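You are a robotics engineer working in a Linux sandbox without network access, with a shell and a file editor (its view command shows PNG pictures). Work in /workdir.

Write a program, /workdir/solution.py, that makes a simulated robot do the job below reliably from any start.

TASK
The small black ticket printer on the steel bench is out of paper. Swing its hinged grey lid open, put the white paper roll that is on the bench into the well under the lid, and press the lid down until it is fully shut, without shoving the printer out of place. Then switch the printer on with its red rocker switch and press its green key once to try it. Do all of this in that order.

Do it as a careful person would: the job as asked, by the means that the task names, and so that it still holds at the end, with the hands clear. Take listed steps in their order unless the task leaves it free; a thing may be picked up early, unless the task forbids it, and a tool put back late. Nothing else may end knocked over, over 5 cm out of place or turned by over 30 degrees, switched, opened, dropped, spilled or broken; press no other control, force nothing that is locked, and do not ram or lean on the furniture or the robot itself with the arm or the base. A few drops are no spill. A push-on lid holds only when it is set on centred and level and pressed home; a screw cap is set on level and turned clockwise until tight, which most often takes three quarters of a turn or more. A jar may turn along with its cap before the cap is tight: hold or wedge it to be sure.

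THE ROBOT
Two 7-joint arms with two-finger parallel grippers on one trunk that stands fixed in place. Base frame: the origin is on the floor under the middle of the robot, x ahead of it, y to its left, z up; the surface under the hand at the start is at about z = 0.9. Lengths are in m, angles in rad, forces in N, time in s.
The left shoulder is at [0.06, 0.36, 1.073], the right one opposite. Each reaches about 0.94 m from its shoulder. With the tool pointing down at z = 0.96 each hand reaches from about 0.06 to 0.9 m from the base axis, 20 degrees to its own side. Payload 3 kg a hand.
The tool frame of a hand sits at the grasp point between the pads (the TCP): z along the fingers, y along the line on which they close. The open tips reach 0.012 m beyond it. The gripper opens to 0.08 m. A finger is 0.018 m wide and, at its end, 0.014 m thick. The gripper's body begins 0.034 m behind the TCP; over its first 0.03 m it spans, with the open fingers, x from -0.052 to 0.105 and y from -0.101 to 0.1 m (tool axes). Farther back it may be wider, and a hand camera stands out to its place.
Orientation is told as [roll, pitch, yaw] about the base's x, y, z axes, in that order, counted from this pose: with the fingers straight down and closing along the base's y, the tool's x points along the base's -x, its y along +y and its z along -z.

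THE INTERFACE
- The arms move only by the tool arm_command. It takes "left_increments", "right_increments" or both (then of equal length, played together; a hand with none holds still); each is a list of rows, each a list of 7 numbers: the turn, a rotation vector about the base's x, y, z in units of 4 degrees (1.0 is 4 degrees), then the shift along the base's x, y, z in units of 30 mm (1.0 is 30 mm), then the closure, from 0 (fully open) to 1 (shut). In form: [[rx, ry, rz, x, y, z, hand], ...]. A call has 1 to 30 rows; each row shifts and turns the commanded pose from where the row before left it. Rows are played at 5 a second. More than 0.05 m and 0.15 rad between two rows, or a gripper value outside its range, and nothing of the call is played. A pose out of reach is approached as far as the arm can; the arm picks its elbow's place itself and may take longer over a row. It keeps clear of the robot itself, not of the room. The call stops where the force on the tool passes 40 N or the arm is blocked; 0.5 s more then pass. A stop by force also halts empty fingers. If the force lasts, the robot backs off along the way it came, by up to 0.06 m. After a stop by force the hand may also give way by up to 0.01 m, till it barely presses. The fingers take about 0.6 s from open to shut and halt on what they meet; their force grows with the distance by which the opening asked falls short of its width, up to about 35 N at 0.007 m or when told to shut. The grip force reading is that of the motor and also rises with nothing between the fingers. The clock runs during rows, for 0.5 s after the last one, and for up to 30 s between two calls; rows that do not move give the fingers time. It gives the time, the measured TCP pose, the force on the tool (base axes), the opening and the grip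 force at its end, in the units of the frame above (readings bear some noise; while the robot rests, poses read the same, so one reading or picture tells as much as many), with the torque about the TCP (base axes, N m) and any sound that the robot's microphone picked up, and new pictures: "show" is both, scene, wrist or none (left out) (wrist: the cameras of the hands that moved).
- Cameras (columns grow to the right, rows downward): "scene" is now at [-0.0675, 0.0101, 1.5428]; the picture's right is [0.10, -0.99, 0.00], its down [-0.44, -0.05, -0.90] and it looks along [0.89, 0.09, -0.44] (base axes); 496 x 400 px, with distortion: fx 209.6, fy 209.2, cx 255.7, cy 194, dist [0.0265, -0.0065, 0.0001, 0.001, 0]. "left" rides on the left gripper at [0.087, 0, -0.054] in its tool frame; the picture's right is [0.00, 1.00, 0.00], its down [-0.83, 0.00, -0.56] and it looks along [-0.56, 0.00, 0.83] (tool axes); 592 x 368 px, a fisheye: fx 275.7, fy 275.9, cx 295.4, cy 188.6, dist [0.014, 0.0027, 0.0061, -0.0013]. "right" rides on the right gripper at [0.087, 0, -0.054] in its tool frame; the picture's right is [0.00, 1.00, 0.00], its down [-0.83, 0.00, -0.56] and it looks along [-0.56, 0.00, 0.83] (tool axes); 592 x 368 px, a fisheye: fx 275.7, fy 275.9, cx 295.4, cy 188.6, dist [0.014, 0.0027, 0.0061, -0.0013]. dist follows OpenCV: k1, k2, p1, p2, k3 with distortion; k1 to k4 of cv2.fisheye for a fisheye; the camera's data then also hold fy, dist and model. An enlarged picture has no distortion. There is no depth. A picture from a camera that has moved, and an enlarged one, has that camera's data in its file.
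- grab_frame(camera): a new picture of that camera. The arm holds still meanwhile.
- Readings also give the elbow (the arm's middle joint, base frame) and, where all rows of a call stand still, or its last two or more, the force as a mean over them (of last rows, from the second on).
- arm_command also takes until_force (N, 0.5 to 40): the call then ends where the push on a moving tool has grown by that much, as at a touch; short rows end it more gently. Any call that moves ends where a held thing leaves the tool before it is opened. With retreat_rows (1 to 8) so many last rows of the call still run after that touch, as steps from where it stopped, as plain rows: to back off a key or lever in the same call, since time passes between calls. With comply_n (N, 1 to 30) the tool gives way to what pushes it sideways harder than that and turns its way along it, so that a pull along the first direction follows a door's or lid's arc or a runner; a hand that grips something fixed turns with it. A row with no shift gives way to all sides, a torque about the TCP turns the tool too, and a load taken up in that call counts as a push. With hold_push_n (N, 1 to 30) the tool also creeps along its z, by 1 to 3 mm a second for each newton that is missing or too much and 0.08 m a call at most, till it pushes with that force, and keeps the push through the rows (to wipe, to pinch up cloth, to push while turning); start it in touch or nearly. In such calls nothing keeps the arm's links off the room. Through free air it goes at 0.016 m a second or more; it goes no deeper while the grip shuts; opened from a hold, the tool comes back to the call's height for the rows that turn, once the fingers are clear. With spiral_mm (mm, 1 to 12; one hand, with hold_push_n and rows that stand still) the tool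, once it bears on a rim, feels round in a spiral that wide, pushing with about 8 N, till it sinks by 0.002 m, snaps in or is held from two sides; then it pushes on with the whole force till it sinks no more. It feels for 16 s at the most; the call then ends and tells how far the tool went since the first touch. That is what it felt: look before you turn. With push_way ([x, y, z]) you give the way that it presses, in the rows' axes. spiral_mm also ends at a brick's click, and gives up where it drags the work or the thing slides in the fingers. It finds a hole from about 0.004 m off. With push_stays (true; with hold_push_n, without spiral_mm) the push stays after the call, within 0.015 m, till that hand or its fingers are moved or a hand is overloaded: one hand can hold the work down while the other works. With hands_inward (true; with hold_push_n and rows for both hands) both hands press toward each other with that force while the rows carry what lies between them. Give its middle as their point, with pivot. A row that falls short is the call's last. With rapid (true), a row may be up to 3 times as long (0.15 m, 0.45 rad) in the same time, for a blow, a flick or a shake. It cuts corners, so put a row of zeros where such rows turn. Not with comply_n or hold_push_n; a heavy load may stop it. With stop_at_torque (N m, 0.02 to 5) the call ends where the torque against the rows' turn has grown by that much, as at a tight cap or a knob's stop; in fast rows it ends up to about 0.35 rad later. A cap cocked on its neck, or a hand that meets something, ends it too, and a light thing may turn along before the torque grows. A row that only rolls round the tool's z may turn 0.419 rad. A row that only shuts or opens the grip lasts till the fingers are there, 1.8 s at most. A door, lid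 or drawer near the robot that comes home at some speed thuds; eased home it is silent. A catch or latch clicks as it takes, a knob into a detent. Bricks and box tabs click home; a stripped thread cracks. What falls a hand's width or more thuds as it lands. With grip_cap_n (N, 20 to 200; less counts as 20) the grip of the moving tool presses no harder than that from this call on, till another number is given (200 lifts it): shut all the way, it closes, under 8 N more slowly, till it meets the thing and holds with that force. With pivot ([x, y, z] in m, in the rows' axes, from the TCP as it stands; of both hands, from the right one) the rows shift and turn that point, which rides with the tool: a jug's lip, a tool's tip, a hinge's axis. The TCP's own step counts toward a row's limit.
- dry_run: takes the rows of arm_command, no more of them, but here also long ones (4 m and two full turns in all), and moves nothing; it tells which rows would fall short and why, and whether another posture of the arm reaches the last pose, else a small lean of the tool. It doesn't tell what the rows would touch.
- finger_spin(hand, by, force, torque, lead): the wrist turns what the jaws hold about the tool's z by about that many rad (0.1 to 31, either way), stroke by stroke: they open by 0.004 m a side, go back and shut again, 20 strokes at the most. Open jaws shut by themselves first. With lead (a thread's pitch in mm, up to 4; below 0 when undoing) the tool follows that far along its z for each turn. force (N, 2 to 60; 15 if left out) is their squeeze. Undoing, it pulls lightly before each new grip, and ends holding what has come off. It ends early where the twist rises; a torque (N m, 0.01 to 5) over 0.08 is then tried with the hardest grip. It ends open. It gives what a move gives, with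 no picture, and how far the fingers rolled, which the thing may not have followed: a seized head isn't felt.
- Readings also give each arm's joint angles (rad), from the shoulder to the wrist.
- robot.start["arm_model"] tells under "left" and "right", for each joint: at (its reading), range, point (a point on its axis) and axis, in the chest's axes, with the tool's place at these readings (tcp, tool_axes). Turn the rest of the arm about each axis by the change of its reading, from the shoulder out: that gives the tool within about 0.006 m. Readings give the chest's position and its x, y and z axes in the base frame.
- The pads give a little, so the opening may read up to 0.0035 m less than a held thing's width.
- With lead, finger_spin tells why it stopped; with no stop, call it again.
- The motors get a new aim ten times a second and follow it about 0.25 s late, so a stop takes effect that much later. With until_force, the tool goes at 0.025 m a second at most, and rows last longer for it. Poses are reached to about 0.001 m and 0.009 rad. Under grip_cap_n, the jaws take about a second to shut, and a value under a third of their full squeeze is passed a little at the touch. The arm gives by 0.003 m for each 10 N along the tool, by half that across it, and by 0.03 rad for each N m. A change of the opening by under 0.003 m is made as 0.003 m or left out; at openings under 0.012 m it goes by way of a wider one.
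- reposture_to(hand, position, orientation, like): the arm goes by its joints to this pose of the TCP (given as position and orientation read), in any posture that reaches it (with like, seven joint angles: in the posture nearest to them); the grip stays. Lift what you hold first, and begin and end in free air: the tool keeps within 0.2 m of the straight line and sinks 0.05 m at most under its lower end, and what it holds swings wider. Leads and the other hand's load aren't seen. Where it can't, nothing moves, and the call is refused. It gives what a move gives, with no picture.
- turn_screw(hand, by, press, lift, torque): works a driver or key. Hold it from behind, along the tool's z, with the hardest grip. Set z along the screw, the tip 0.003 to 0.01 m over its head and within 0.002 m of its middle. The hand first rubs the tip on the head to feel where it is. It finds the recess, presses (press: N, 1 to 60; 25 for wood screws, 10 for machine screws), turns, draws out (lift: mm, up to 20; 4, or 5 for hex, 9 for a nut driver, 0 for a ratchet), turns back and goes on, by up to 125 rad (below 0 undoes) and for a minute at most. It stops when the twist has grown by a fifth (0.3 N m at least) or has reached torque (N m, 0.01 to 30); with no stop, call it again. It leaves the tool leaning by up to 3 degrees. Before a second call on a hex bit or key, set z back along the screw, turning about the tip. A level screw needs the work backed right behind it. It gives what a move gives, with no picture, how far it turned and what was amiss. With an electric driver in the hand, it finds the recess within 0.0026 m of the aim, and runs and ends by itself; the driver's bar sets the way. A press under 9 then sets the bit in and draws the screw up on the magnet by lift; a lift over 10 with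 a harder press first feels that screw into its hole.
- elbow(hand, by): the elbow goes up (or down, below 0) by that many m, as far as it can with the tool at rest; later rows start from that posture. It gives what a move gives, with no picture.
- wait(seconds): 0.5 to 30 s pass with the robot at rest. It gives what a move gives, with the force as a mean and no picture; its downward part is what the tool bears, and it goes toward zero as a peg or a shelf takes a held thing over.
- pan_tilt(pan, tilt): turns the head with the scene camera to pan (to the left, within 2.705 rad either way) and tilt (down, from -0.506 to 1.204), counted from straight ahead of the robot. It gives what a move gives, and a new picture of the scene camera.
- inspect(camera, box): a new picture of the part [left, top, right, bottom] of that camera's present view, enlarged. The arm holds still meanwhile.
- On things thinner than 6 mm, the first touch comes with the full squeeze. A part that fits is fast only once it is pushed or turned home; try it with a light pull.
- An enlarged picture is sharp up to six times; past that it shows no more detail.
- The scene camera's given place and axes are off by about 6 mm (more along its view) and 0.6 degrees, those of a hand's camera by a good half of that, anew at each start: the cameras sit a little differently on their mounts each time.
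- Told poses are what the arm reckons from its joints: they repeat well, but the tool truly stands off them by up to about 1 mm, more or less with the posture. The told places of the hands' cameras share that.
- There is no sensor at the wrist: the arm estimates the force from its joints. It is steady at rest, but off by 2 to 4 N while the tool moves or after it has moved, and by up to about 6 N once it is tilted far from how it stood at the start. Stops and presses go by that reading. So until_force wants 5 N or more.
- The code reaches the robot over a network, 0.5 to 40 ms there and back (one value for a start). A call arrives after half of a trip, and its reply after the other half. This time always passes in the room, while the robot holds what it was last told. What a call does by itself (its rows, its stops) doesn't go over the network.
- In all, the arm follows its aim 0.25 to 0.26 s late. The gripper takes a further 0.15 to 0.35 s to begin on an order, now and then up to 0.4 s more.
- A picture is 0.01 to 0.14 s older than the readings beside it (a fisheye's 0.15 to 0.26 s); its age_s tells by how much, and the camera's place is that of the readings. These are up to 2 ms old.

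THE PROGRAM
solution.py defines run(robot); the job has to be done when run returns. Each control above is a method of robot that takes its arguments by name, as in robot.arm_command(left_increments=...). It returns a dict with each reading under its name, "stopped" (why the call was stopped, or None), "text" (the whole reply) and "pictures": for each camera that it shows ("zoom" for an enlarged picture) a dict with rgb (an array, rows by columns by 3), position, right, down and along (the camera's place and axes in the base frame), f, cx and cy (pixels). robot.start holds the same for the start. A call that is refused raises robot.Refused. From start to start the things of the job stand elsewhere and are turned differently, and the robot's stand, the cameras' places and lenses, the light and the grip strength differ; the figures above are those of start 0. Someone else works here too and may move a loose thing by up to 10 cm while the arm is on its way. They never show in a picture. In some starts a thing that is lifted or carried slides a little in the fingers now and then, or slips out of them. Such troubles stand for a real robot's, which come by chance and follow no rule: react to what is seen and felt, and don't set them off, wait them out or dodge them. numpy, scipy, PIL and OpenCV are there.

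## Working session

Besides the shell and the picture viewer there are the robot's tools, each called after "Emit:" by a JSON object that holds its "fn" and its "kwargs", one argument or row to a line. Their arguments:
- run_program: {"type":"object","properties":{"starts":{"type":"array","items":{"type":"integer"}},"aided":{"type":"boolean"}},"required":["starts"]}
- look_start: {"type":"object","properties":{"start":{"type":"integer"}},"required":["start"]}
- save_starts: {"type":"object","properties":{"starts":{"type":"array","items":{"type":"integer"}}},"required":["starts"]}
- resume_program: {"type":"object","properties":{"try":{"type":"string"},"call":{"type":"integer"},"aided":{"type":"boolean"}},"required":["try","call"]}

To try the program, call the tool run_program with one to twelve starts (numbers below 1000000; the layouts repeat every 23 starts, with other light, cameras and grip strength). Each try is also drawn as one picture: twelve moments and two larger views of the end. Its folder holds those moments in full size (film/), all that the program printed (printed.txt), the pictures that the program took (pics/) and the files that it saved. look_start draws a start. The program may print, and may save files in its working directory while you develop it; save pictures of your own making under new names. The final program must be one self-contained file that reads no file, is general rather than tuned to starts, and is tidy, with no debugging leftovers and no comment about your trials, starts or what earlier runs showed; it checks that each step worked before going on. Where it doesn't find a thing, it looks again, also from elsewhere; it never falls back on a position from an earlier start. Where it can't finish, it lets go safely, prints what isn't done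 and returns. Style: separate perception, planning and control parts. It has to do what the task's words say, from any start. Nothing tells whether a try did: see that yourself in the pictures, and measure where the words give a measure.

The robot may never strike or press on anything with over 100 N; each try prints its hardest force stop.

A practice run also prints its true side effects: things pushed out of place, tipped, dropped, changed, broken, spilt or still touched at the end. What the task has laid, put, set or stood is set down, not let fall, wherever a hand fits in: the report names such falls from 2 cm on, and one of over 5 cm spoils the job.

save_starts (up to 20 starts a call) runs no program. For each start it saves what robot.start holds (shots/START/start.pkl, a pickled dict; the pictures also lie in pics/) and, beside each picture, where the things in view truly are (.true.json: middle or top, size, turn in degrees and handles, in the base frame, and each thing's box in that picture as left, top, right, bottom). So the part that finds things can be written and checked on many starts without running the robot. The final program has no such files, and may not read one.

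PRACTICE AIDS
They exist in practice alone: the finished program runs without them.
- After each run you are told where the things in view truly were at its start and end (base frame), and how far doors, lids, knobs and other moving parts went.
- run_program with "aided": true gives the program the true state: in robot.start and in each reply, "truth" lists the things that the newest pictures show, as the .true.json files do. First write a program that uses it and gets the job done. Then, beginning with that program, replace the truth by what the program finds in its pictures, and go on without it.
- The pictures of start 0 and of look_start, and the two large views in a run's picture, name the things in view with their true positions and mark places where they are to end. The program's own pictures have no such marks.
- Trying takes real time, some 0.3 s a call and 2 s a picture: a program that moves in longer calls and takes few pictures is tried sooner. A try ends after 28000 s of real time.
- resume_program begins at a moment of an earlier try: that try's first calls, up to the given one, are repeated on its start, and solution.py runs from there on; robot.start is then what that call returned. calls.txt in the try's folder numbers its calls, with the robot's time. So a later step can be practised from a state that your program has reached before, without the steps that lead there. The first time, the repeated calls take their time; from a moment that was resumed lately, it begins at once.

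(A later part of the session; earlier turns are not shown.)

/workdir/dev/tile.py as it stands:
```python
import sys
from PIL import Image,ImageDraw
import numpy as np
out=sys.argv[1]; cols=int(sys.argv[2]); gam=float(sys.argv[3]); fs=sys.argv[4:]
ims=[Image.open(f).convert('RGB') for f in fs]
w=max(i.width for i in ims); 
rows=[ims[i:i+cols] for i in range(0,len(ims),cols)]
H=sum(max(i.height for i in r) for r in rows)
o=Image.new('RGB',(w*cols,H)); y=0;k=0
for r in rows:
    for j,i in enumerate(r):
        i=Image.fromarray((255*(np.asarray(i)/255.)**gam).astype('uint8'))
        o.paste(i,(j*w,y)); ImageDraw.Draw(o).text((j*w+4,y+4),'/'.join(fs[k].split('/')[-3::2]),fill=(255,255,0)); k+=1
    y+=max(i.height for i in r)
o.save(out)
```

```bash
cd /workdir; cat > dev/base.py <<'E'
import pickle
import numpy as np
from scipy.spatial.transform import Rotation as Rot
R0=np.diag([-1.,1,-1])
def rpy(r=0,p=0,y=0): return Rot.from_euler('xyz',np.radians([r,p,y])).as_matrix()@R0
def Ry(a): return Rot.from_euler('y',a,degrees=True).as_matrix()
def stretch(h,p,R):
    S=np.array([.06,.36 if h=='left' else -.36,1.073]); z=R[:,2]; d=p-.207*z-S; a=d@z
    return np.hypot(a,np.sqrt(d@d-a*a)-.088)
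class B:
    def __init__(s,robot):
        s.r=robot; s.last=robot.start; s.g={h:1-robot.start[h+'_gripper_width']/.08 for h in('left','right')}; s.n=0
        s.cmd={h:s.pose(h) for h in s.g}
    def pose(s,h):
        return np.array(s.last[h+'_position']),Rot.from_euler('xyz',s.last[h+'_orientation']).as_matrix()@R0
    def go(s,h,p=None,R=None,g=None,v=.03,w=.12,hold=0,**k):
        p0,Ra=s.cmd[h]
        p=p0 if p is None else np.array(p,float); R=Ra if R is None else R
        if g is not None: s.g[h]=float(np.clip(g,0,1))
        rv=Rot.from_matrix(R@Ra.T).as_rotvec(); d=p-p0
        n=max(1,int(np.ceil(max(np.linalg.norm(d)/v,np.linalg.norm(rv)/w))))
        rows=[[*(np.degrees(rv)/4/n),*(d/.03/n),s.g[h]]]*n+[[0]*6+[s.g[h]]]*hold
        s.cmd[h]=(p,R)
        for i in range(0,len(rows),30):
            s.last=s.r.arm_command(**{h+'_increments':[[float(x) for x in r] for r in rows[i:i+30]]},**k)
            if s.last['stopped'] or 'out of reach' in s.last['text']: s.cmd[h]=s.pose(h); break
        s.say(h,p)
        return s.last
    def rep(s,h,p,R,like=None):
        k={} if like is None else dict(like=[float(x) for x in like])
        s.last=s.r.reposture_to(hand=h,position=[float(x) for x in p],orientation=[float(x) for x in Rot.from_matrix(R@R0.T).as_euler('xyz')],**k)
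        s.cmd[h]=(np.array(p,float),R); s.say(h,p)
    def say(s,h,p=None):
        L=s.last
        print(h[0],'t',L['t'],'p',L[h+'_position'],'' if p is None else ('e',((np.array(L[h+'_position'])-p)*1000).round(1).tolist()),'o',np.degrees(L[h+'_orientation']).round(0),'F',L.get(h+'_mean force',L[h+'_force']),'w',L[h+'_gripper_width'],L[h+'_finger_force'],'q4',L[h+'_joint angles'][3],L['stopped'] or '',*[l for l in L['text'].split('\n') if 'reach' in l or 'heard' in l.lower()])
    def snap(s,cam,name=None,box=None):
        r=s.r.grab_frame(camera=cam) if box is None else s.r.inspect(camera=cam,box=box)
        return r
    def truth(s,*names):
        T={t['name']:t for t in s.last.get('truth',[])}
        print('       ',*[(n.split()[-1],t['now']) if 'now' in t else (n.split()[-1],t['centre'],t.get('yaw'),t.get('tilt')) for n,t in T.items() if n in (names or ('printer lid','ticket printer'))])
        return T
E
cat dev/base.py > solution.py; cat >> solution.py <<'E'
def run(robot):
    b=B(robot)
    piv=np.array([.847,-.16,.975])
    def lean(p,lo):
        while stretch('right',p,rpy(0,lo,0))>.69: lo-=1
        return lo
    end=lean(piv+Ry(78)@np.array([-.128,0,.015]),0); print(end)
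    def at(th,pl=np.array([-.119,0,.015]),pt=np.array([0,0,.005])):
        pitch=min(-28+th,end); slip=th-(pitch+28)
        R=rpy(0,pitch,0); return piv+Ry(th)@(pl-[slip*.00008,0,0])-R@pt,R
    p,R=at(0); z=R[:,2]
    b.go('right',p-z*.06,R,g=.2)
    b.go('right',p,R,v=.01,until_force=8)
    b.go('right',g=1,grip_cap_n=20,hold=3); b.truth()
    for th in range(8,81,8):
        b.go('right',*at(th),v=.005); b.truth()
    b.go('right',g=.2,hold=3); b.truth()
    p,R=b.cmd['right']
    b.go('right',p+[-.02,0,.03],rpy(0,-28,0)); b.truth()
    b.go('right',[.77,-.16,1.13],rpy(0,-28,0),g=1); b.truth()
    R=rpy(0,-35,0)
    def push(th): return piv+Ry(th)@np.array([-.10,0,-.012])
    b.go('right',push(65),R); b.truth()
    for th in (75,85,92,97): b.go('right',push(th),R,v=.006); b.truth()
    b.go('right',[.76,-.16,1.13],rpy(0,-8,0),g=0); b.truth()
    b.snap('right','a')
    R=rpy(0,-8,0)
    b.go('right',[.538,.011,1.05],R)
    b.snap('right','a')
    b.go('right',[.538,.011,.949],R,v=.02)
    b.go('right',g=1,grip_cap_n=200,hold=3)
    b.snap('right','a')
    b.go('right',[.538,.011,1.06],R)
    b.snap('left')
    b.go('right',[.68,-.16,1.06],R)
    T=b.truth('ticket paper roll','ticket printer')
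    c=np.array(T['ticket printer']['centre'])+[.034,0,0]
    b.go('right',[c[0],c[1],1.05],R)
    b.snap('right','a')
    b.go('right',[c[0],c[1],.98],R,v=.015,until_force=8)
    b.go('right',[c[0],c[1],.95],R,v=.004,until_force=6)
    b.snap('right','a'); b.truth('ticket paper roll','ticket printer')
    b.go('right',g=1-.062/.08,hold=3)
    b.go('right',[c[0],c[1],1.03],R,v=.015)
    b.go('right',[.76,-.16,1.13],R); b.truth('ticket paper roll','ticket printer','printer lid')
    b.snap('right','a')
    R=rpy(0,-45,0)
    def hook(th,u=.124): return piv+Ry(th)@np.array([-u,0,.022])
    b.go('right',[.82,-.16,1.14],R,g=.15)
    b.go('right',hook(100,.145),R); b.truth()
    b.go('right',hook(100),R,v=.005); b.truth()
    for th in (90,80,72,66,62,58,54,50,46,42): b.go('right',hook(th),rpy(0,-45+(100-th)*.5,0),v=.004,hold=5); b.truth()
    b.go('right',[.745,-.16,1.02],rpy(0,-15,0),g=1); b.truth()
    b.go('right',[.745,-.16,.98],v=.004,until_force=12); b.truth()
    b.go('right',[.745,-.16,1.02])
    b.snap('right','a')
    T=b.truth()
    N=('printer power switch','green print key','ticket printer')
    R=rpy(0,-15,0)
    s=np.array(T['printer power switch']['centre'])+[.008+.004,0,.014]
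    b.go('right',s+[0,0,.01],R)
    for k in range(11):
        b.go('right',s+[0,0,.004-.001*k],R,hold=2); b.truth(*N)
    b.go('right',s+[0,0,.03],R)
    b.snap('right','a')
    s=np.array(T['green print key']['centre'])+[.004,0,.015]
    b.go('right',s+[0,0,.01],R)
    for k in range(11):
        b.go('right',s+[0,0,.003-.001*k],R,hold=2); b.truth(*N)
    b.go('right',s+[0,0,.03],R)
    b.last=robot.wait(seconds=3); b.say('right')
    b.go('right',[.66,-.16,1.07],rpy(0,-15,0),g=0)
    b.snap('right','a')
E
```

```text
(no output)
```

Emit:
{"fn": "run_program", "kwargs": {
  "starts": [0],
  "aided": true
}}

```text
start 0: the program ran to its end; ended at 122 s after 87 calls; force stops 0; side effects: none; picture: runs/009_start0/film.png
truly, at the start (base frame, m): printer lid middle [0.78, -0.16, 0.979], turned to -0.0 degrees (shut 0.0, open 100.0); ticket paper roll middle [0.538, 0.011, 0.93], turned -85.0 degrees; printer power switch middle [0.684, -0.125, 0.975], turned to 8.0 degrees (shut 8.0, open -8.0); green print key middle [0.684, -0.19, 0.974], slid to -0.0 (shut 0.0, open 0.004); measuring jug middle [0.57, 0.235, 0.972], turned -110.0 degrees; ticket printer middle [0.747, -0.16, 0.937], turned -90.0 degrees
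truly, at the end (base frame, m): printer lid middle [0.781, -0.161, 0.979], turned to -0.0 degrees (shut 0.0, open 100.0); ticket paper roll middle [0.782, -0.162, 0.941], turned -85.0 degrees; printer power switch middle [0.685, -0.125, 0.975], turned to -8.0 degrees (shut 8.0, open -8.0); green print key middle [0.685, -0.19, 0.974], slid to -0.0 (shut 0.0, open 0.004); ticket printer middle [0.748, -0.161, 0.937], turned -90.0 degrees; ticket printer cord middle [0.916, -0.268, 0.945]; ticket printer plug middle [0.969, -0.31, 1.06], turned -90.0 degrees; measuring jug middle [0.57, 0.235, 0.972], turned -110.0 degrees
truly, parts that move: printer lid turns from 0 (shut) to 100 (open) degrees: -0 at the start, -0 to 98.8 on the way, -0 at the end; printer power switch turns from 8 (shut) to -8 (open) degrees: 8 at the start, -8 to 8 on the way, -8 at the end; green print key slides from 0 (shut) to 4 (open) mm: -0 at the start, -0 to 4 on the way, -0 at the end; price checker switch turns from 8 (shut) to -8 (open) degrees: -8 at the start, -8 to -8 on the way, -8 at the end
rinter', [0.748, -0.161, 0.937], -90.0, 0)
r t 105.7 p [0.6889, -0.19, 0.9908] ('e', [-0.1, 0.0, -0.2]) o [  0. -15.  -0.] F [-0.89, -0.29, 0.99] w 0.0 25.6 q4 1.983 
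        ('switch', -8.0) ('key', 0.0015) ('printer', [0.748, -0.161, 0.937], -90.0, 0)
r t 106.8 p [0.6889, -0.19, 0.9903] ('e', [-0.1, 0.0, 0.3]) o [  0. -15.  -0.] F [-0.58, 0.16, 1.18] w 0.0 25.3 q4 1.983 
        ('switch', -8.0) ('key', 0.002) ('printer', [0.748, -0.161, 0.937], -90.0, 0)
r t 108.0 p [0.6891, -0.1902, 0.9891] ('e', [0.1, -0.2, 0.1]) o [  0. -15.  -0.] F [-0.19, 0.03, 1.85] w 0.0 25.6 q4 1.983  heard: click
        ('switch', -8.0) ('key', 0.0033) ('printer', [0.748, -0.161, 0.937], -90.0, 0)
r t 109.1 p [0.6891, -0.1902, 0.9888] ('e', [0.1, -0.2, 0.8]) o [  0. -15.  -0.] F [-0.05, 0.04, 2.06] w 0.0 26.0 q4 1.983 
        ('switch', -8.0) ('key', 0.0036) ('printer', [0.748, -0.161, 0.937], -90.0, 0)
r t 110.3 p [0.6889, -0.19, 0.9884] ('e', [-0.1, 0.0, 1.4]) o [  0. -15.  -0.] F [-0.45, -0.4, 4.13] w 0.0 25.5 q4 1.984 
        ('switch', -8.0) ('key', 0.004) ('printer', [0.748, -0.161, 0.937], -90.0, 0)
r t 111.4 p [0.6889, -0.19, 0.9883] ('e', [-0.1, 0.0, 2.3]) o [  0. -15.  -0.] F [-1.13, -0.7, 6.33] w 0.0 26.0 q4 1.984 
        ('switch', -8.0) ('key', 0.004) ('printer', [0.748, -0.161, 0.937], -90.0, 0)
r t 112.5 p [0.6889, -0.19, 0.9883] ('e', [-0.1, 0.0, 3.3]) o [  0. -15.  -0.] F [-1.66, -0.91, 8.08] w 0.0 25.6 q4 1.984 
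        ('switch', -8.0) ('key', 0.004) ('printer', [0.748, -0.161, 0.937], -90.0, 0)
r t 113.7 p [0.6889, -0.19, 0.9883] ('e', [-0.1, 0.0, 4.3]) o [  0. -15.  -0.] F [-2.07, -1.1, 9.64] w 0.0 25.6 q4 1.984 
        ('switch', -8.0) ('key', 0.004) ('printer', [0.748, -0.161, 0.937], -90.0, 0)
r t 114.8 p [0.6889, -0.19, 0.9882] ('e', [-0.1, 0.0, 5.2]) o [  0. -15.  -0.] F [-2.56, -1.34, 11.4] w 0.0 25.8 q4 1.984 
        ('switch', -8.0) ('key', 0.004) ('printer', [0.748, -0.161, 0.937], -90.0, 0)
r t 116.0 p [0.6889, -0.19, 0.9882] ('e', [-0.1, 0.0, 6.2]) o [  0. -15.  -0.] F [-3.0, -1.54, 12.95] w 0.0 25.8 q4 1.986 
        ('switch', -8.0) ('key', 0.004) ('printer', [0.748, -0.161, 0.937], -90.0, 0)
r t 116.9 p [0.6883, -0.1902, 1.0181] ('e', [-0.7, -0.2, -0.9]) o [  0. -15.  -0.] F [-0.7, 0.0, -0.6] w 0.0 25.5 q4 1.962 
r t 120.4 p [0.6884, -0.1902, 1.0185]  o [  0. -15.  -0.] F [-0.76, 0.08, -0.39] w 0.0 25.8 q4 1.962 
r t 121.6 p [0.6591, -0.1602, 1.0695] ('e', [-0.9, -0.2, -0.5]) o [  0. -15.  -0.] F [-0.2, 0.6, -0.5] w 0.0797 0.0 q4 1.972
```

```bash
cd /workdir/runs/009_start0; cat printed.txt | cut -c1-330 | sed 's/^r //' | paste -sd'\n' | awk '{ if ($0 ~ /^    /) printf "%s\n", $0; else printf "\n%s", $0}' | grep -v '^$' | sed 's/  */ /g'
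```

```text
-17
t 3.0 p [0.6966, -0.159, 1.0474] ('e', [-0.9, 1.0, 0.0]) o [ 0. -28. -0.] F [-1.0, 0.1, 0.8] w 0.064 0.0 q4 2.021 
t 5.9 p [0.7247, -0.1598, 0.9944] ('e', [-1.0, 0.2, -0.0]) o [ 0. -28. -0.] F [-2.0, 0.1, 0.2] w 0.064 0.1 q4 1.951 
t 8.4 p [0.7247, -0.1585, 0.9944] ('e', [-1.0, 1.5, -0.0]) o [ -0. -28. 0.] F [-1.84, 0.92, 1.08] w 0.0438 17.5 q4 1.95 ('lid', -0.0) ('printer', [0.747, -0.16, 0.937], -90.0, 0)
t 9.8 p [0.7283, -0.1588, 1.0101] ('e', [-1.2, 1.2, -1.0]) o [ 0. -20. 0.] F [-4.7, 3.2, -0.3] w 0.0438 17.1 q4 1.836 ('lid', 7.4) ('printer', [0.747, -0.16, 0.937], -90.0, 0)
t 11.7 p [0.7333, -0.159, 1.025] ('e', [-1.6, 1.0, -2.1]) o [ 0. -16. 0.] F [-2.1, 3.0, -2.6] w 0.0438 22.2 q4 1.752 ('lid', 14.8) ('printer', [0.747, -0.16, 0.937], -90.0, 0)
t 13.0 p [0.741, -0.1589, 1.0404] ('e', [-1.0, 1.1, -1.9]) o [ 0. -16. 0.] F [-3.0, 2.7, -2.9] w 0.0438 22.8 q4 1.702 ('lid', 22.8) ('printer', [0.747, -0.16, 0.937], -90.0, 0)
t 14.4 p [0.7504, -0.1592, 1.0548] ('e', [-0.7, 0.8, -1.7]) o [ 0. -16. -0.] F [-3.6, 1.2, -2.0] w 0.0438 21.8 q4 1.641 ('lid', 30.7) ('printer', [0.748, -0.161, 0.937], -90.0, 0)
t 15.7 p [0.7616, -0.1597, 1.0679] ('e', [-0.6, 0.3, -1.4]) o [ 0. -16. -0.] F [-3.0, 0.9, -4.4] w 0.0438 22.9 q4 1.571 ('lid', 38.6) ('printer', [0.748, -0.161, 0.937], -90.0, 0)
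t 17.1 p [0.7738, -0.1595, 1.0797] ('e', [-1.3, 0.5, -0.8]) o [ 0. -16. -0.] F [-4.7, 0.5, -3.7] w 0.0438 22.6 q4 1.489 ('lid', 46.5) ('printer', [0.748, -0.161, 0.937], -90.0, 0)
t 18.4 p [0.7882, -0.1594, 1.09] ('e', [-1.2, 0.6, 0.2]) o [ 0. -17. -0.] F [-4.4, 0.7, -0.4] w 0.0438 22.3 q4 1.396 ('lid', 54.5) ('printer', [0.748, -0.161, 0.937], -90.0, 0)
t 19.8 p [0.8039, -0.1594, 1.0977] ('e', [-1.1, 0.6, 0.6]) o [ 0. -17. 0.] F [-5.5, -0.3, 2.0] w 0.0438 21.8 q4 1.288 ('lid', 62.7) ('printer', [0.748, -0.161, 0.937], -90.0, 0)
t 21.2 p [0.8195, -0.1595, 1.1027] ('e', [-2.0, 0.5, 0.5]) o [ 0. -17. 0.] F [-5.4, 1.2, 2.1] w 0.0438 21.7 q4 1.168 ('lid', 70.2) ('printer', [0.748, -0.161, 0.937], -90.0, 0)
t 22.5 p [0.8369, -0.1597, 1.1053] ('e', [-1.8, 0.3, 0.3]) o [ 0. -17. 0.] F [-5.4, 0.9, 0.5] w 0.0438 21.9 q4 1.014 ('lid', 78.5) ('printer', [0.748, -0.161, 0.937], -90.0, 0)
t 24.2 p [0.838, -0.1594, 1.1042] ('e', [-0.7, 0.6, -0.8]) o [ 0. -17. -0.] F [-2.76, -0.36, -0.44] w 0.0638 0.2 q4 1.028 ('lid', 78.5) ('printer', [0.748, -0.161, 0.937], -90.0, 0)
t 25.2 p [0.8185, -0.1598, 1.1341] ('e', [-0.2, 0.2, -0.9]) o [ -0. -28. 0.] F [-1.0, 0.8, -0.3] w 0.0638 0.1 q4 1.382 ('lid', 78.5) ('printer', [0.748, -0.161, 0.937], -90.0, 0)
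t 27.4 p [0.7689, -0.1599, 1.1298] ('e', [-1.1, 0.1, -0.2]) o [ 0. -28. -0.] F [-1.5, -0.2, -0.6] w 0.0307 0.0 q4 1.639 ('lid', 78.5) ('printer', [0.748, -0.161, 0.937], -90.0, 0)
t 28.6 p [0.7933, -0.1598, 1.0601] ('e', [-0.6, 0.2, -0.5]) o [ 0. -35. 0.] F [-1.8, -0.6, -0.3] w 0.0046 0.1 q4 1.705 ('lid', 78.5) ('printer', [0.748, -0.161, 0.937], -90.0, 0)
t 29.7 p [0.8092, -0.1594, 1.0673] ('e', [-0.3, 0.6, -1.2]) o [ 0. -35. 0.] F [-3.0, -0.4, 0.2] w 0.0 16.5 q4 1.625 ('lid', 78.5) ('printer', [0.748, -0.161, 0.937], -90.0, 0)
t 30.9 p [0.8263, -0.1591, 1.073] ('e', [-0.0, 0.9, -0.6]) o [ 0. -35. 0.] F [-2.4, -0.7, 0.1] w 0.0 16.1 q4 1.536 ('lid', 85.9) ('printer', [0.748, -0.161, 0.937], -90.0, 0)
t 32.0 p [0.8381, -0.16, 1.0748] ('e', [-0.4, 0.0, -0.6]) o [ 0. -35. 0.] F [-3.1, 1.1, 0.2] w 0.0 16.4 q4 1.473 ('lid', 93.4) ('printer', [0.748, -0.161, 0.937], -90.0, 0)
t 32.9 p [0.8469, -0.1591, 1.0751] ('e', [-0.4, 0.9, -0.6]) o [ 0. -35. 0.] F [-2.4, 0.2, 0.2] w 0.0 16.7 q4 1.422 ('lid', 98.8) ('printer', [0.748, -0.161, 0.937], -90.0, 0)
t 34.3 p [0.7602, -0.16, 1.1294] ('e', [0.2, 0.0, -0.6]) o [ 0. -8. 0.] F [-0.4, -0.1, -0.4] w 0.0795 0.1 q4 1.279 ('lid', 98.8) ('printer', [0.748, -0.161, 0.937], -90.0, 0)
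t 36.9 p [0.538, 0.0113, 1.0498] ('e', [0.0, 0.3, -0.2]) o [-0. -8. 0.] F [-0.7, -0.8, -1.0] w 0.0795 0.0 q4 1.979 
t 38.6 p [0.5379, 0.0116, 0.9487] ('e', [-0.1, 0.6, -0.3]) o [ 0. -8. 0.] F [-1.1, -0.4, 1.0] w 0.0795 0.1 q4 2.072 
t 40.4 p [0.5379, 0.0117, 0.9488] ('e', [-0.1, 0.7, -0.2]) o [-0. -8. 0.] F [-1.24, -0.54, 0.99] w 0.0534 34.6 q4 2.072 
t 41.7 p [0.5381, 0.0109, 1.0598] ('e', [0.1, -0.1, -0.2]) o [-0. -8. 0.] F [-0.9, 0.7, -2.4] w 0.0534 35.2 q4 1.965 
t 43.9 p [0.6808, -0.16, 1.0602] ('e', [0.8, 0.0, 0.2]) o [ 0. -8. -0.] F [-1.2, 1.6, -1.4] w 0.0534 35.4 q4 1.798 ('roll', [0.681, -0.161, 1.042], -85.0, 0) ('printer', [0.748, -0.161, 0.937], -90.0, 0)
t 45.3 p [0.7824, -0.1608, 1.0496] ('e', [0.4, 0.2, -0.4]) o [-0. -8. -0.] F [-1.0, -0.7, -1.0] w 0.0534 34.5 q4 1.307 
t 48.6 p [0.7821, -0.1607, 0.9797] ('e', [0.1, 0.3, -0.3]) o [-0. -8. -0.] F [-0.7, 0.4, -0.4] w 0.0534 34.9 q4 1.401 
t 50.7 p [0.7825, -0.1608, 0.9598] ('e', [0.5, 0.2, 9.8]) o [-0. -8. -0.] F [0.0, 0.4, 1.2] w 0.0534 34.7 q4 1.421 stopped in row 8 (right hand): the force on the tool changed by as much as was asked; the commanded pose now lies on the row's line, as far along as the tool got ('roll', [0.782, -0.162, 0.941], -85.0, 0) ('printer', [0.748, -0.161, 0.937], -90.0, 0)
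t 52.3 p [0.7825, -0.1609, 0.9598] ('e', [0.0, -0.1, 0.0]) o [-0. -8. -0.] F [-0.03, 0.39, 1.39] w 0.0624 0.0 q4 1.421 
t 53.9 p [0.782, -0.1611, 1.0293] ('e', [0.0, -0.1, -0.7]) o [-0. -8. -0.] F [-0.8, -0.4, -0.8] w 0.0624 0.1 q4 1.346 
t 55.2 p [0.7599, -0.1595, 1.1293] ('e', [-0.1, 0.5, -0.7]) o [-0. -8. -0.] F [0.0, -0.1, 0.2] w 0.0624 0.1 q4 1.274 ('lid', 98.8) ('roll', [0.782, -0.162, 0.941], -85.0, 0) ('printer', [0.748, -0.161, 0.937], -90.0, 0)
t 57.0 p [0.8199, -0.1597, 1.14] ('e', [-0.1, 0.3, 0.0]) o [ 0. -45. -0.] F [-3.2, 0.2, 0.5] w 0.0685 0.0 q4 1.611 
t 58.1 p [0.8936, -0.1595, 1.1142] ('e', [-0.2, 0.5, 0.2]) o [ 0. -45. -0.] F [-4.1, 0.3, 0.0] w 0.0685 0.0 q4 1.237 ('lid', 98.8) ('printer', [0.748, -0.161, 0.937], -90.0, 0)
t 59.6 p [0.8897, -0.1593, 1.0936] ('e', [-0.5, 0.7, 0.3]) o [ 0. -45. -0.] F [-2.2, 0.7, 0.5] w 0.0685 0.0 q4 1.29 ('lid', 98.8) ('printer', [0.748, -0.161, 0.937], -90.0, 0)
t 62.4 p [0.8693, -0.1598, 1.0994] ('e', [0.3, 0.2, 0.4]) o [ 0. -40. -0.] F [-1.5, -0.19, 0.1] w 0.0685 0.1 q4 1.347 ('lid', 94.1) ('printer', [0.748, -0.161, 0.937], -90.0, 0)
t 65.1 p [0.8475, -0.1593, 1.1009] ('e', [0.4, 0.7, -0.0]) o [ 0. -35. 0.] F [-0.33, 0.16, -0.07] w 0.0685 0.1 q4 1.393 ('lid', 83.9) ('printer', [0.748, -0.161, 0.937], -90.0, 0)
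t 67.7 p [0.8299, -0.1602, 1.1001] ('e', [0.3, -0.2, 0.4]) o [ 0. -31. 0.] F [-0.69, -0.18, 0.33] w 0.0685 0.1 q4 1.429 ('lid', 75.7) ('printer', [0.748, -0.161, 0.937], -90.0, 0)
t 70.0 p [0.8175, -0.16, 1.0977] ('e', [0.8, 0.0, 0.5]) o [ -0. -28. 0.] F [-1.05, -0.75, 0.38] w 0.0685 0.0 q4 1.45 ('lid', 69.5) ('printer', [0.748, -0.161, 0.937], -90.0, 0)
t 72.1 p [0.8092, -0.1598, 1.0953] ('e', [1.0, 0.2, 0.5]) o [ 0. -26. 0.] F [-0.42, -0.14, 0.76] w 0.0685 0.0 q4 1.463 heard: click ('lid', -0.0) ('printer', [0.748, -0.161, 0.937], -90.0, 0)
t 74.3 p [0.8007, -0.1594, 1.0924] ('e', [0.8, 0.6, 0.6]) o [ 0. -24. 0.] F [-1.37, 0.02, 1.0] w 0.0685 0.2 q4 1.471 ('lid', -0.0) ('printer', [0.748, -0.161, 0.937], -90.0, 0)
t 76.4 p [0.7925, -0.1596, 1.0885] ('e', [0.6, 0.4, 0.3]) o [ 0. -22. 0.] F [-1.71, 0.36, -0.05] w 0.0685 0.0 q4 1.487 ('lid', -0.0) ('printer', [0.748, -0.161, 0.937], -90.0, 0)
t 78.5 p [0.7843, -0.1601, 1.0844] ('e', [0.2, -0.1, 0.3]) o [ 0. -20. 0.] F [0.2, -0.23, 0.33] w 0.0685 0.0 q4 1.497 ('lid', -0.0) ('printer', [0.748, -0.161, 0.937], -90.0, 0)
t 80.7 p [0.7769, -0.1597, 1.0797] ('e', [0.2, 0.3, 0.2]) o [ -0. -18. 0.] F [-0.17, 0.07, 1.01] w 0.0685 0.0 q4 1.503 ('lid', -0.0) ('printer', [0.748, -0.161, 0.937], -90.0, 0)
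t 82.8 p [0.7701, -0.1595, 1.0749] ('e', [0.5, 0.5, 0.6]) o [ 0. -16. 0.] F [-0.87, -1.06, 1.17] w 0.0685 0.0 q4 1.508 ('lid', -0.0) ('printer', [0.748, -0.161, 0.937], -90.0, 0)
t 84.3 p [0.7449, -0.1598, 1.0207] ('e', [-0.1, 0.2, 0.7]) o [ 0. -15. 0.] F [-0.1, -1.1, 0.6] w 0.0 25.9 q4 1.681 ('lid', -0.0) ('printer', [0.748, -0.161, 0.937], -90.0, 0)
t 86.9 p [0.7455, -0.1599, 0.9955] ('e', [0.5, 0.1, 15.5]) o [ 0. -15. 0.] F [-1.3, 0.1, 1.0] w 0.0 25.9 q4 1.703 stopped in row 10 (right hand): the force on the tool changed by as much as was asked; the commanded pose now lies on the row's line, as far along as the tool got ('lid', -0.0) ('printer', [0.748, -0.161, 0.937], -90.0, 0)
t 87.6 p [0.7443, -0.1605, 1.0192] ('e', [-0.7, -0.5, -0.8]) o [ 0. -15. 0.] F [-1.7, 1.2, -1.3] w 0.0 25.2 q4 1.688 ('lid', -0.0) ('printer', [0.748, -0.161, 0.937], -90.0, 0)
t 88.8 p [0.6971, -0.1251, 0.9989] ('e', [0.1, -0.1, -0.1]) o [ 0. -15. 0.] F [-0.6, -0.6, -0.8] w 0.0 25.5 q4 1.855 
t 89.9 p [0.6968, -0.1247, 0.9933] ('e', [-0.2, 0.3, 0.3]) o [ 0. -15. 0.] F [-0.8, -0.29, 1.77] w 0.0 25.3 q4 1.857 ('switch', 7.4) ('key', -0.0) ('printer', [0.748, -0.161, 0.937], -90.0, 0)
t 91.1 p [0.6966, -0.125, 0.9915] ('e', [-0.4, 0.0, -0.5]) o [ 0. -15. 0.] F [-0.1, 0.4, 2.41] w 0.0 26.2 q4 1.861 heard: click ('switch', -8.0) ('key', -0.0) ('printer', [0.748, -0.161, 0.937], -90.0, 0)
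t 92.2 p [0.6965, -0.125, 0.9915] ('e', [-0.5, 0.0, 0.5]) o [ 0. -15. 0.] F [-1.16, 0.57, 3.03] w 0.0 25.7 q4 1.861 ('switch', -8.0) ('key', -0.0) ('printer', [0.748, -0.161, 0.937], -90.0, 0)
t 93.3 p [0.6965, -0.125, 0.9915] ('e', [-0.5, 0.0, 1.5]) o [ 0. -15. 0.] F [-1.55, 0.31, 4.78] w 0.0 25.4 q4 1.862 ('switch', -8.0) ('key', -0.0) ('printer', [0.748, -0.161, 0.937], -90.0, 0)
t 94.5 p [0.6965, -0.125, 0.9915] ('e', [-0.5, 0.0, 2.5]) o [ 0. -15. 0.] F [-1.95, 0.04, 6.39] w 0.0 25.5 q4 1.862 ('switch', -8.0) ('key', -0.0) ('printer', [0.748, -0.161, 0.937], -90.0, 0)
t 95.6 p [0.6965, -0.125, 0.9915] ('e', [-0.5, 0.0, 3.5]) o [ 0. -15. 0.] F [-2.36, -0.21, 8.04] w 0.0 25.6 q4 1.862 ('switch', -8.0) ('key', -0.0) ('printer', [0.748, -0.161, 0.937], -90.0, 0)
t 96.8 p [0.6965, -0.125, 0.9915] ('e', [-0.5, 0.0, 4.5]) o [ 0. -15. 0.] F [-2.75, -0.45, 9.67] w 0.0 26.1 q4 1.862 ('switch', -8.0) ('key', -0.0) ('printer', [0.748, -0.161, 0.937], -90.0, 0)
t 97.9 p [0.6965, -0.125, 0.9915] ('e', [-0.5, 0.0, 5.5]) o [ 0. -15. 0.] F [-3.12, -0.67, 11.28] w 0.0 26.1 q4 1.862 ('switch', -8.0) ('key', -0.0) ('printer', [0.748, -0.161, 0.937], -90.0, 0)
t 99.0 p [0.6965, -0.125, 0.9915] ('e', [-0.5, 0.0, 6.5]) o [ 0. -15. 0.] F [-3.49, -0.92, 12.88] w 0.0 25.2 q4 1.862 ('switch', -8.0) ('key', -0.0) ('printer', [0.748, -0.161, 0.937], -90.0, 0)
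t 100.2 p [0.6965, -0.125, 0.9915] ('e', [-0.5, 0.0, 7.5]) o [ 0. -15. 0.] F [-3.9, -1.16, 14.5] w 0.0 25.9 q4 1.864 ('switch', -8.0) ('key', -0.0) ('printer', [0.748, -0.161, 0.937], -90.0, 0)
t 101.3 p [0.6965, -0.125, 0.9915] ('e', [-0.5, 0.0, 8.5]) o [ 0. -15. 0.] F [-4.24, -1.39, 16.15] w 0.0 25.4 q4 1.864 ('switch', -8.0) ('key', -0.0) ('printer', [0.748, -0.161, 0.937], -90.0, 0)
t 102.2 p [0.6965, -0.1251, 1.0186] ('e', [-0.5, -0.1, -0.4]) o [ 0. -15. 0.] F [-1.5, 0.7, -1.2] w 0.0 25.5 q4 1.84 
t 103.4 p [0.6889, -0.1899, 0.9988] ('e', [-0.1, 0.1, -0.2]) o [ 0. -15. -0.] F [-1.1, 1.7, -0.5] w 0.0 25.6 q4 1.977 
t 104.6 p [0.689, -0.19, 0.9916] ('e', [-0.0, 0.0, -0.4]) o [ 0. -15. -0.] F [-1.27, -0.56, 0.74] w 0.0 25.5 q4 1.981 ('switch', -8.0) ('key', 0.0009) ('printer', [0.748, -0.161, 0.937], -90.0, 0)
t 105.7 p [0.6889, -0.19, 0.9908] ('e', [-0.1, 0.0, -0.2]) o [ 0. -15. -0.] F [-0.89, -0.29, 0.99] w 0.0 25.6 q4 1.983 ('switch', -8.0) ('key', 0.0015) ('printer', [0.748, -0.161, 0.937], -90.0, 0)
t 106.8 p [0.6889, -0.19, 0.9903] ('e', [-0.1, 0.0, 0.3]) o [ 0. -15. -0.] F [-0.58, 0.16, 1.18] w 0.0 25.3 q4 1.983 ('switch', -8.0) ('key', 0.002) ('printer', [0.748, -0.161, 0.937], -90.0, 0)
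t 108.0 p [0.6891, -0.1902, 0.9891] ('e', [0.1, -0.2, 0.1]) o [ 0. -15. -0.] F [-0.19, 0.03, 1.85] w 0.0 25.6 q4 1.983 heard: click ('switch', -8.0) ('key', 0.0033) ('printer', [0.748, -0.161, 0.937], -90.0, 0)
t 109.1 p [0.6891, -0.1902, 0.9888] ('e', [0.1, -0.2, 0.8]) o [ 0. -15. -0.] F [-0.05, 0.04, 2.06] w 0.0 26.0 q4 1.983 ('switch', -8.0) ('key', 0.0036) ('printer', [0.748, -0.161, 0.937], -90.0, 0)
t 110.3 p [0.6889, -0.19, 0.9884] ('e', [-0.1, 0.0, 1.4]) o [ 0. -15. -0.] F [-0.45, -0.4, 4.13] w 0.0 25.5 q4 1.984 ('switch', -8.0) ('key', 0.004) ('printer', [0.748, -0.161, 0.937], -90.0, 0)
t 111.4 p [0.6889, -0.19, 0.9883] ('e', [-0.1, 0.0, 2.3]) o [ 0. -15. -0.] F [-1.13, -0.7, 6.33] w 0.0 26.0 q4 1.984 ('switch', -8.0) ('key', 0.004) ('printer', [0.748, -0.161, 0.937], -90.0, 0)
t 112.5 p [0.6889, -0.19, 0.9883] ('e', [-0.1, 0.0, 3.3]) o [ 0. -15. -0.] F [-1.66, -0.91, 8.08] w 0.0 25.6 q4 1.984 ('switch', -8.0) ('key', 0.004) ('printer', [0.748, -0.161, 0.937], -90.0, 0)
t 113.7 p [0.6889, -0.19, 0.9883] ('e', [-0.1, 0.0, 4.3]) o [ 0. -15. -0.] F [-2.07, -1.1, 9.64] w 0.0 25.6 q4 1.984 ('switch', -8.0) ('key', 0.004) ('printer', [0.748, -0.161, 0.937], -90.0, 0)
t 114.8 p [0.6889, -0.19, 0.9882] ('e', [-0.1, 0.0, 5.2]) o [ 0. -15. -0.] F [-2.56, -1.34, 11.4] w 0.0 25.8 q4 1.984 ('switch', -8.0) ('key', 0.004) ('printer', [0.748, -0.161, 0.937], -90.0, 0)
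t 116.0 p [0.6889, -0.19, 0.9882] ('e', [-0.1, 0.0, 6.2]) o [ 0. -15. -0.] F [-3.0, -1.54, 12.95] w 0.0 25.8 q4 1.986 ('switch', -8.0) ('key', 0.004) ('printer', [0.748, -0.161, 0.937], -90.0, 0)
t 116.9 p [0.6883, -0.1902, 1.0181] ('e', [-0.7, -0.2, -0.9]) o [ 0. -15. -0.] F [-0.7, 0.0, -0.6] w 0.0 25.5 q4 1.962 
t 120.4 p [0.6884, -0.1902, 1.0185] o [ 0. -15. -0.] F [-0.76, 0.08, -0.39] w 0.0 25.8 q4 1.962 
t 121.6 p [0.6591, -0.1602, 1.0695] ('e', [-0.9, -0.2, -0.5]) o [ 0. -15. -0.] F [-0.2, 0.6, -0.5] w 0.0797 0.0 q4 1.972 
```

```bash
cd /workdir/runs/009_start0/pics;  python3 ../../../dev/tile.py /workdir/dev/t.png 3 1 $(ls *.png | grep -v ^000); ls -la --time-style=full-iso .. | head
```

```text
total 1260
drwxr-xr-x 4 agent agent    4096 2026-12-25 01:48:08.158665498 +0000 .
drwxr-xr-x 9 agent agent    4096 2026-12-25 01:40:54.742647217 +0000 ..
-rw-r--r-- 1 agent agent    1904 1970-01-01 00:00:00.000000000 +0000 calls.txt
drwxr-xr-x 2 agent agent    4096 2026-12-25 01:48:08.142665498 +0000 film
-rw-r--r-- 1 agent agent 1245146 1970-01-01 00:00:00.000000000 +0000 film.png
drwxr-xr-x 2 agent agent    4096 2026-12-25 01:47:48.875741729 +0000 pics
-rw-r--r-- 1 agent agent   14357 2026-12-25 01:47:47.192089745 +0000 printed.txt
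-rw-r--r-- 1 agent agent    5803 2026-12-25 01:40:54.748938593 +0000 solution.py
```

View /workdir/dev/t.png

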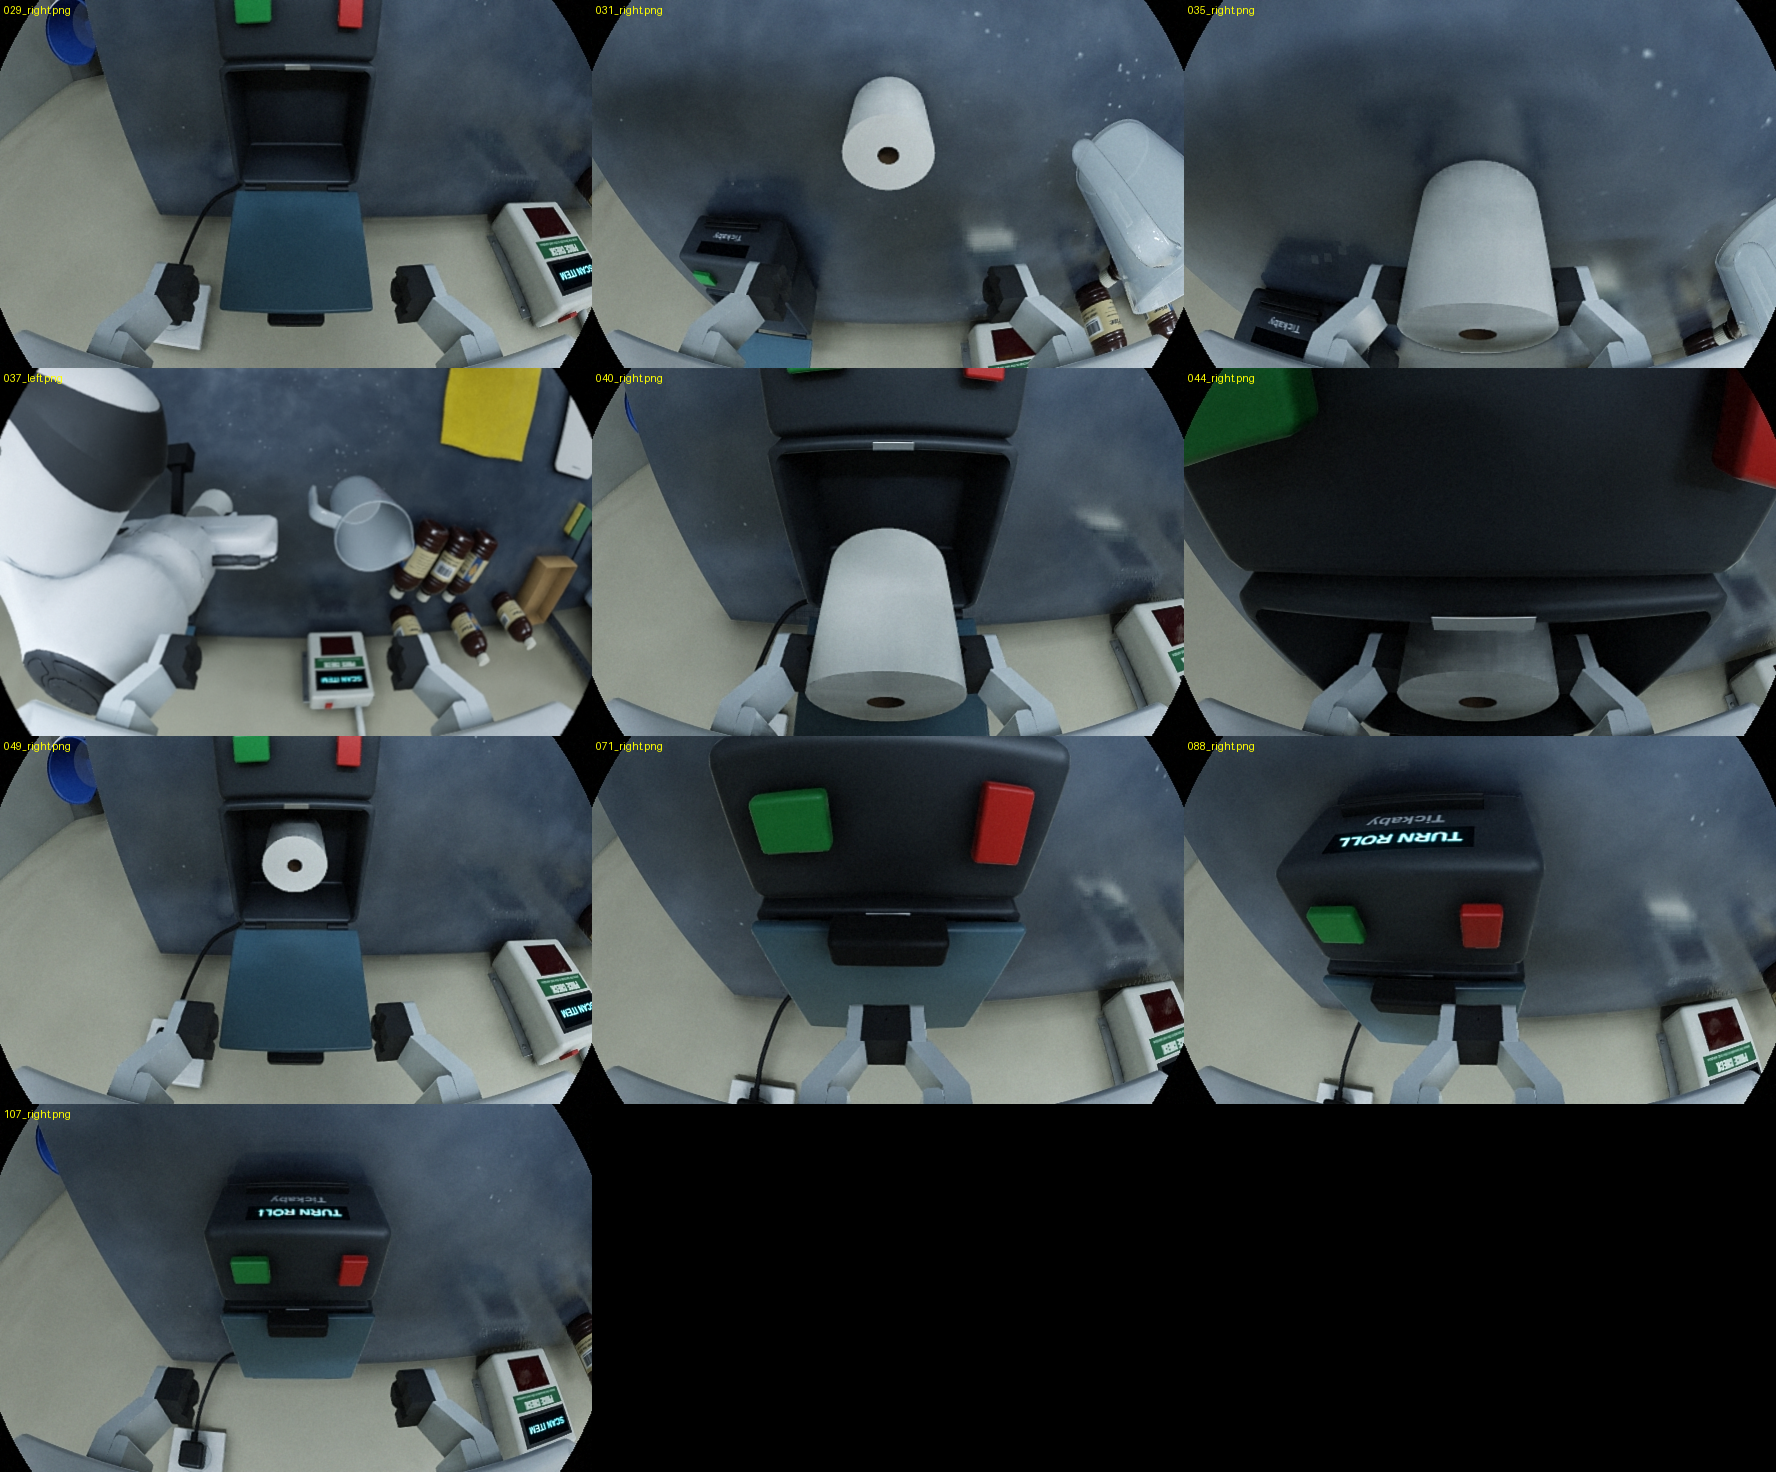

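```bash
cd /workdir; sed -n 19,24p runs/009_start0/calls.txt; cat dev/base.py > solution.py; cat >> solution.py <<'E'
def run(robot):
    b=B(robot); N=('ticket paper roll','ticket printer')
    piv=np.array([.848,-.161,.975])
    R=rpy(0,-40,0); c=np.array([.538,.011,.93]); g=c+[0,0,.015]
    b.go('right',g-.09*R[:,2]+[0,0,.03],R,v=.045)
    b.go('right',g-.05*R[:,2],R)
    b.snap('right')
    b.go('right',g,R,v=.02)
    b.go('right',g=1,grip_cap_n=200)
    b.snap('right')
    b.go('right',g+[0,0,.03],R)
    b.go('right',[.52,-.03,.965],rpy(0,0,-40))
    b.go('right',[.52,-.05,.945],rpy(0,50,-90))
    b.snap('right');b.truth(*N)
    b.go('right',[.52,-.05,.92],v=.004,until_force=6);b.truth(*N)
    b.snap('scene',box=[200,200,400,350])
    b.go('right',g=0,hold=2);b.truth(*N)
    p,R=b.cmd['right']
    b.go('right',p-.06*R[:,2]+[0,0,.03]);b.truth(*N)
    R=rpy(0,-8,0)
    b.go('right',[.50,-.04,1.03],R)
    b.last=dict(b.last,truth=b.snap('right')['truth']); T=b.truth(*N); print(T['ticket paper roll'])
    c=np.array(T['ticket paper roll']['centre'])
    b.go('right',c+[0,0,.05],R)
    b.go('right',c+[0,0,.020],R,v=.01)
    b.go('right',g=1)
    b.snap('right')
    b.go('right',c+[0,0,.12],R)
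    b.go('right',[.782,-.161,1.047],R)
    b.snap('right');b.truth(*N)
    b.go('right',[.782,-.161,.98],R,v=.02)
    b.go('right',[.782,-.161,.95],R,v=.004,until_force=6);b.truth(*N)
    b.snap('right')
    b.go('right',g=1-.066/.08,hold=2);b.truth(*N)
    b.go('right',[.782,-.161,1.02],R,v=.015);b.truth(*N)
    b.go('right',[.76,-.16,1.13],R,v=.045)
    b.snap('right');b.truth(*N)
    R=rpy(0,-45,0)
    def hook(th,u=.124): return piv+Ry(th)@np.array([-u,0,.022])
    b.go('right',[.82,-.16,1.14],R,g=.15)
    b.go('right',hook(100,.145),R)
    b.go('right',hook(100),R,v=.01)
    for th in (85,70,60): b.go('right',hook(th),rpy(0,-45+(100-th)*.5,0),v=.01); b.truth()
    R=rpy(0,-15,0)
    b.go('right',[.696,-.125,1.01],R,g=1,hold=3)
    b.go('right',[.696,-.125,.987],R,v=.004,until_force=7)
    b.go('right',[.696,-.125,1.01],R)
    b.go('right',[.689,-.19,1.01],R)
    b.snap('right')
    b.go('right',[.689,-.19,.983],R,v=.004,until_force=7)
    b.go('right',[.68,-.18,1.03],R)
    b.snap('right')
    b.go('right',[.62,-.16,1.05],R,g=0)
    b.snap('right')
    b.last=robot.wait(seconds=2); b.say('right')
    b.snap('right')
E
```

```text
19 30.9 s arm_command
20 32.0 s arm_command
21 32.9 s arm_command
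22 34.3 s arm_command
23 34.3 s grab_frame
24 36.9 s arm_command
```

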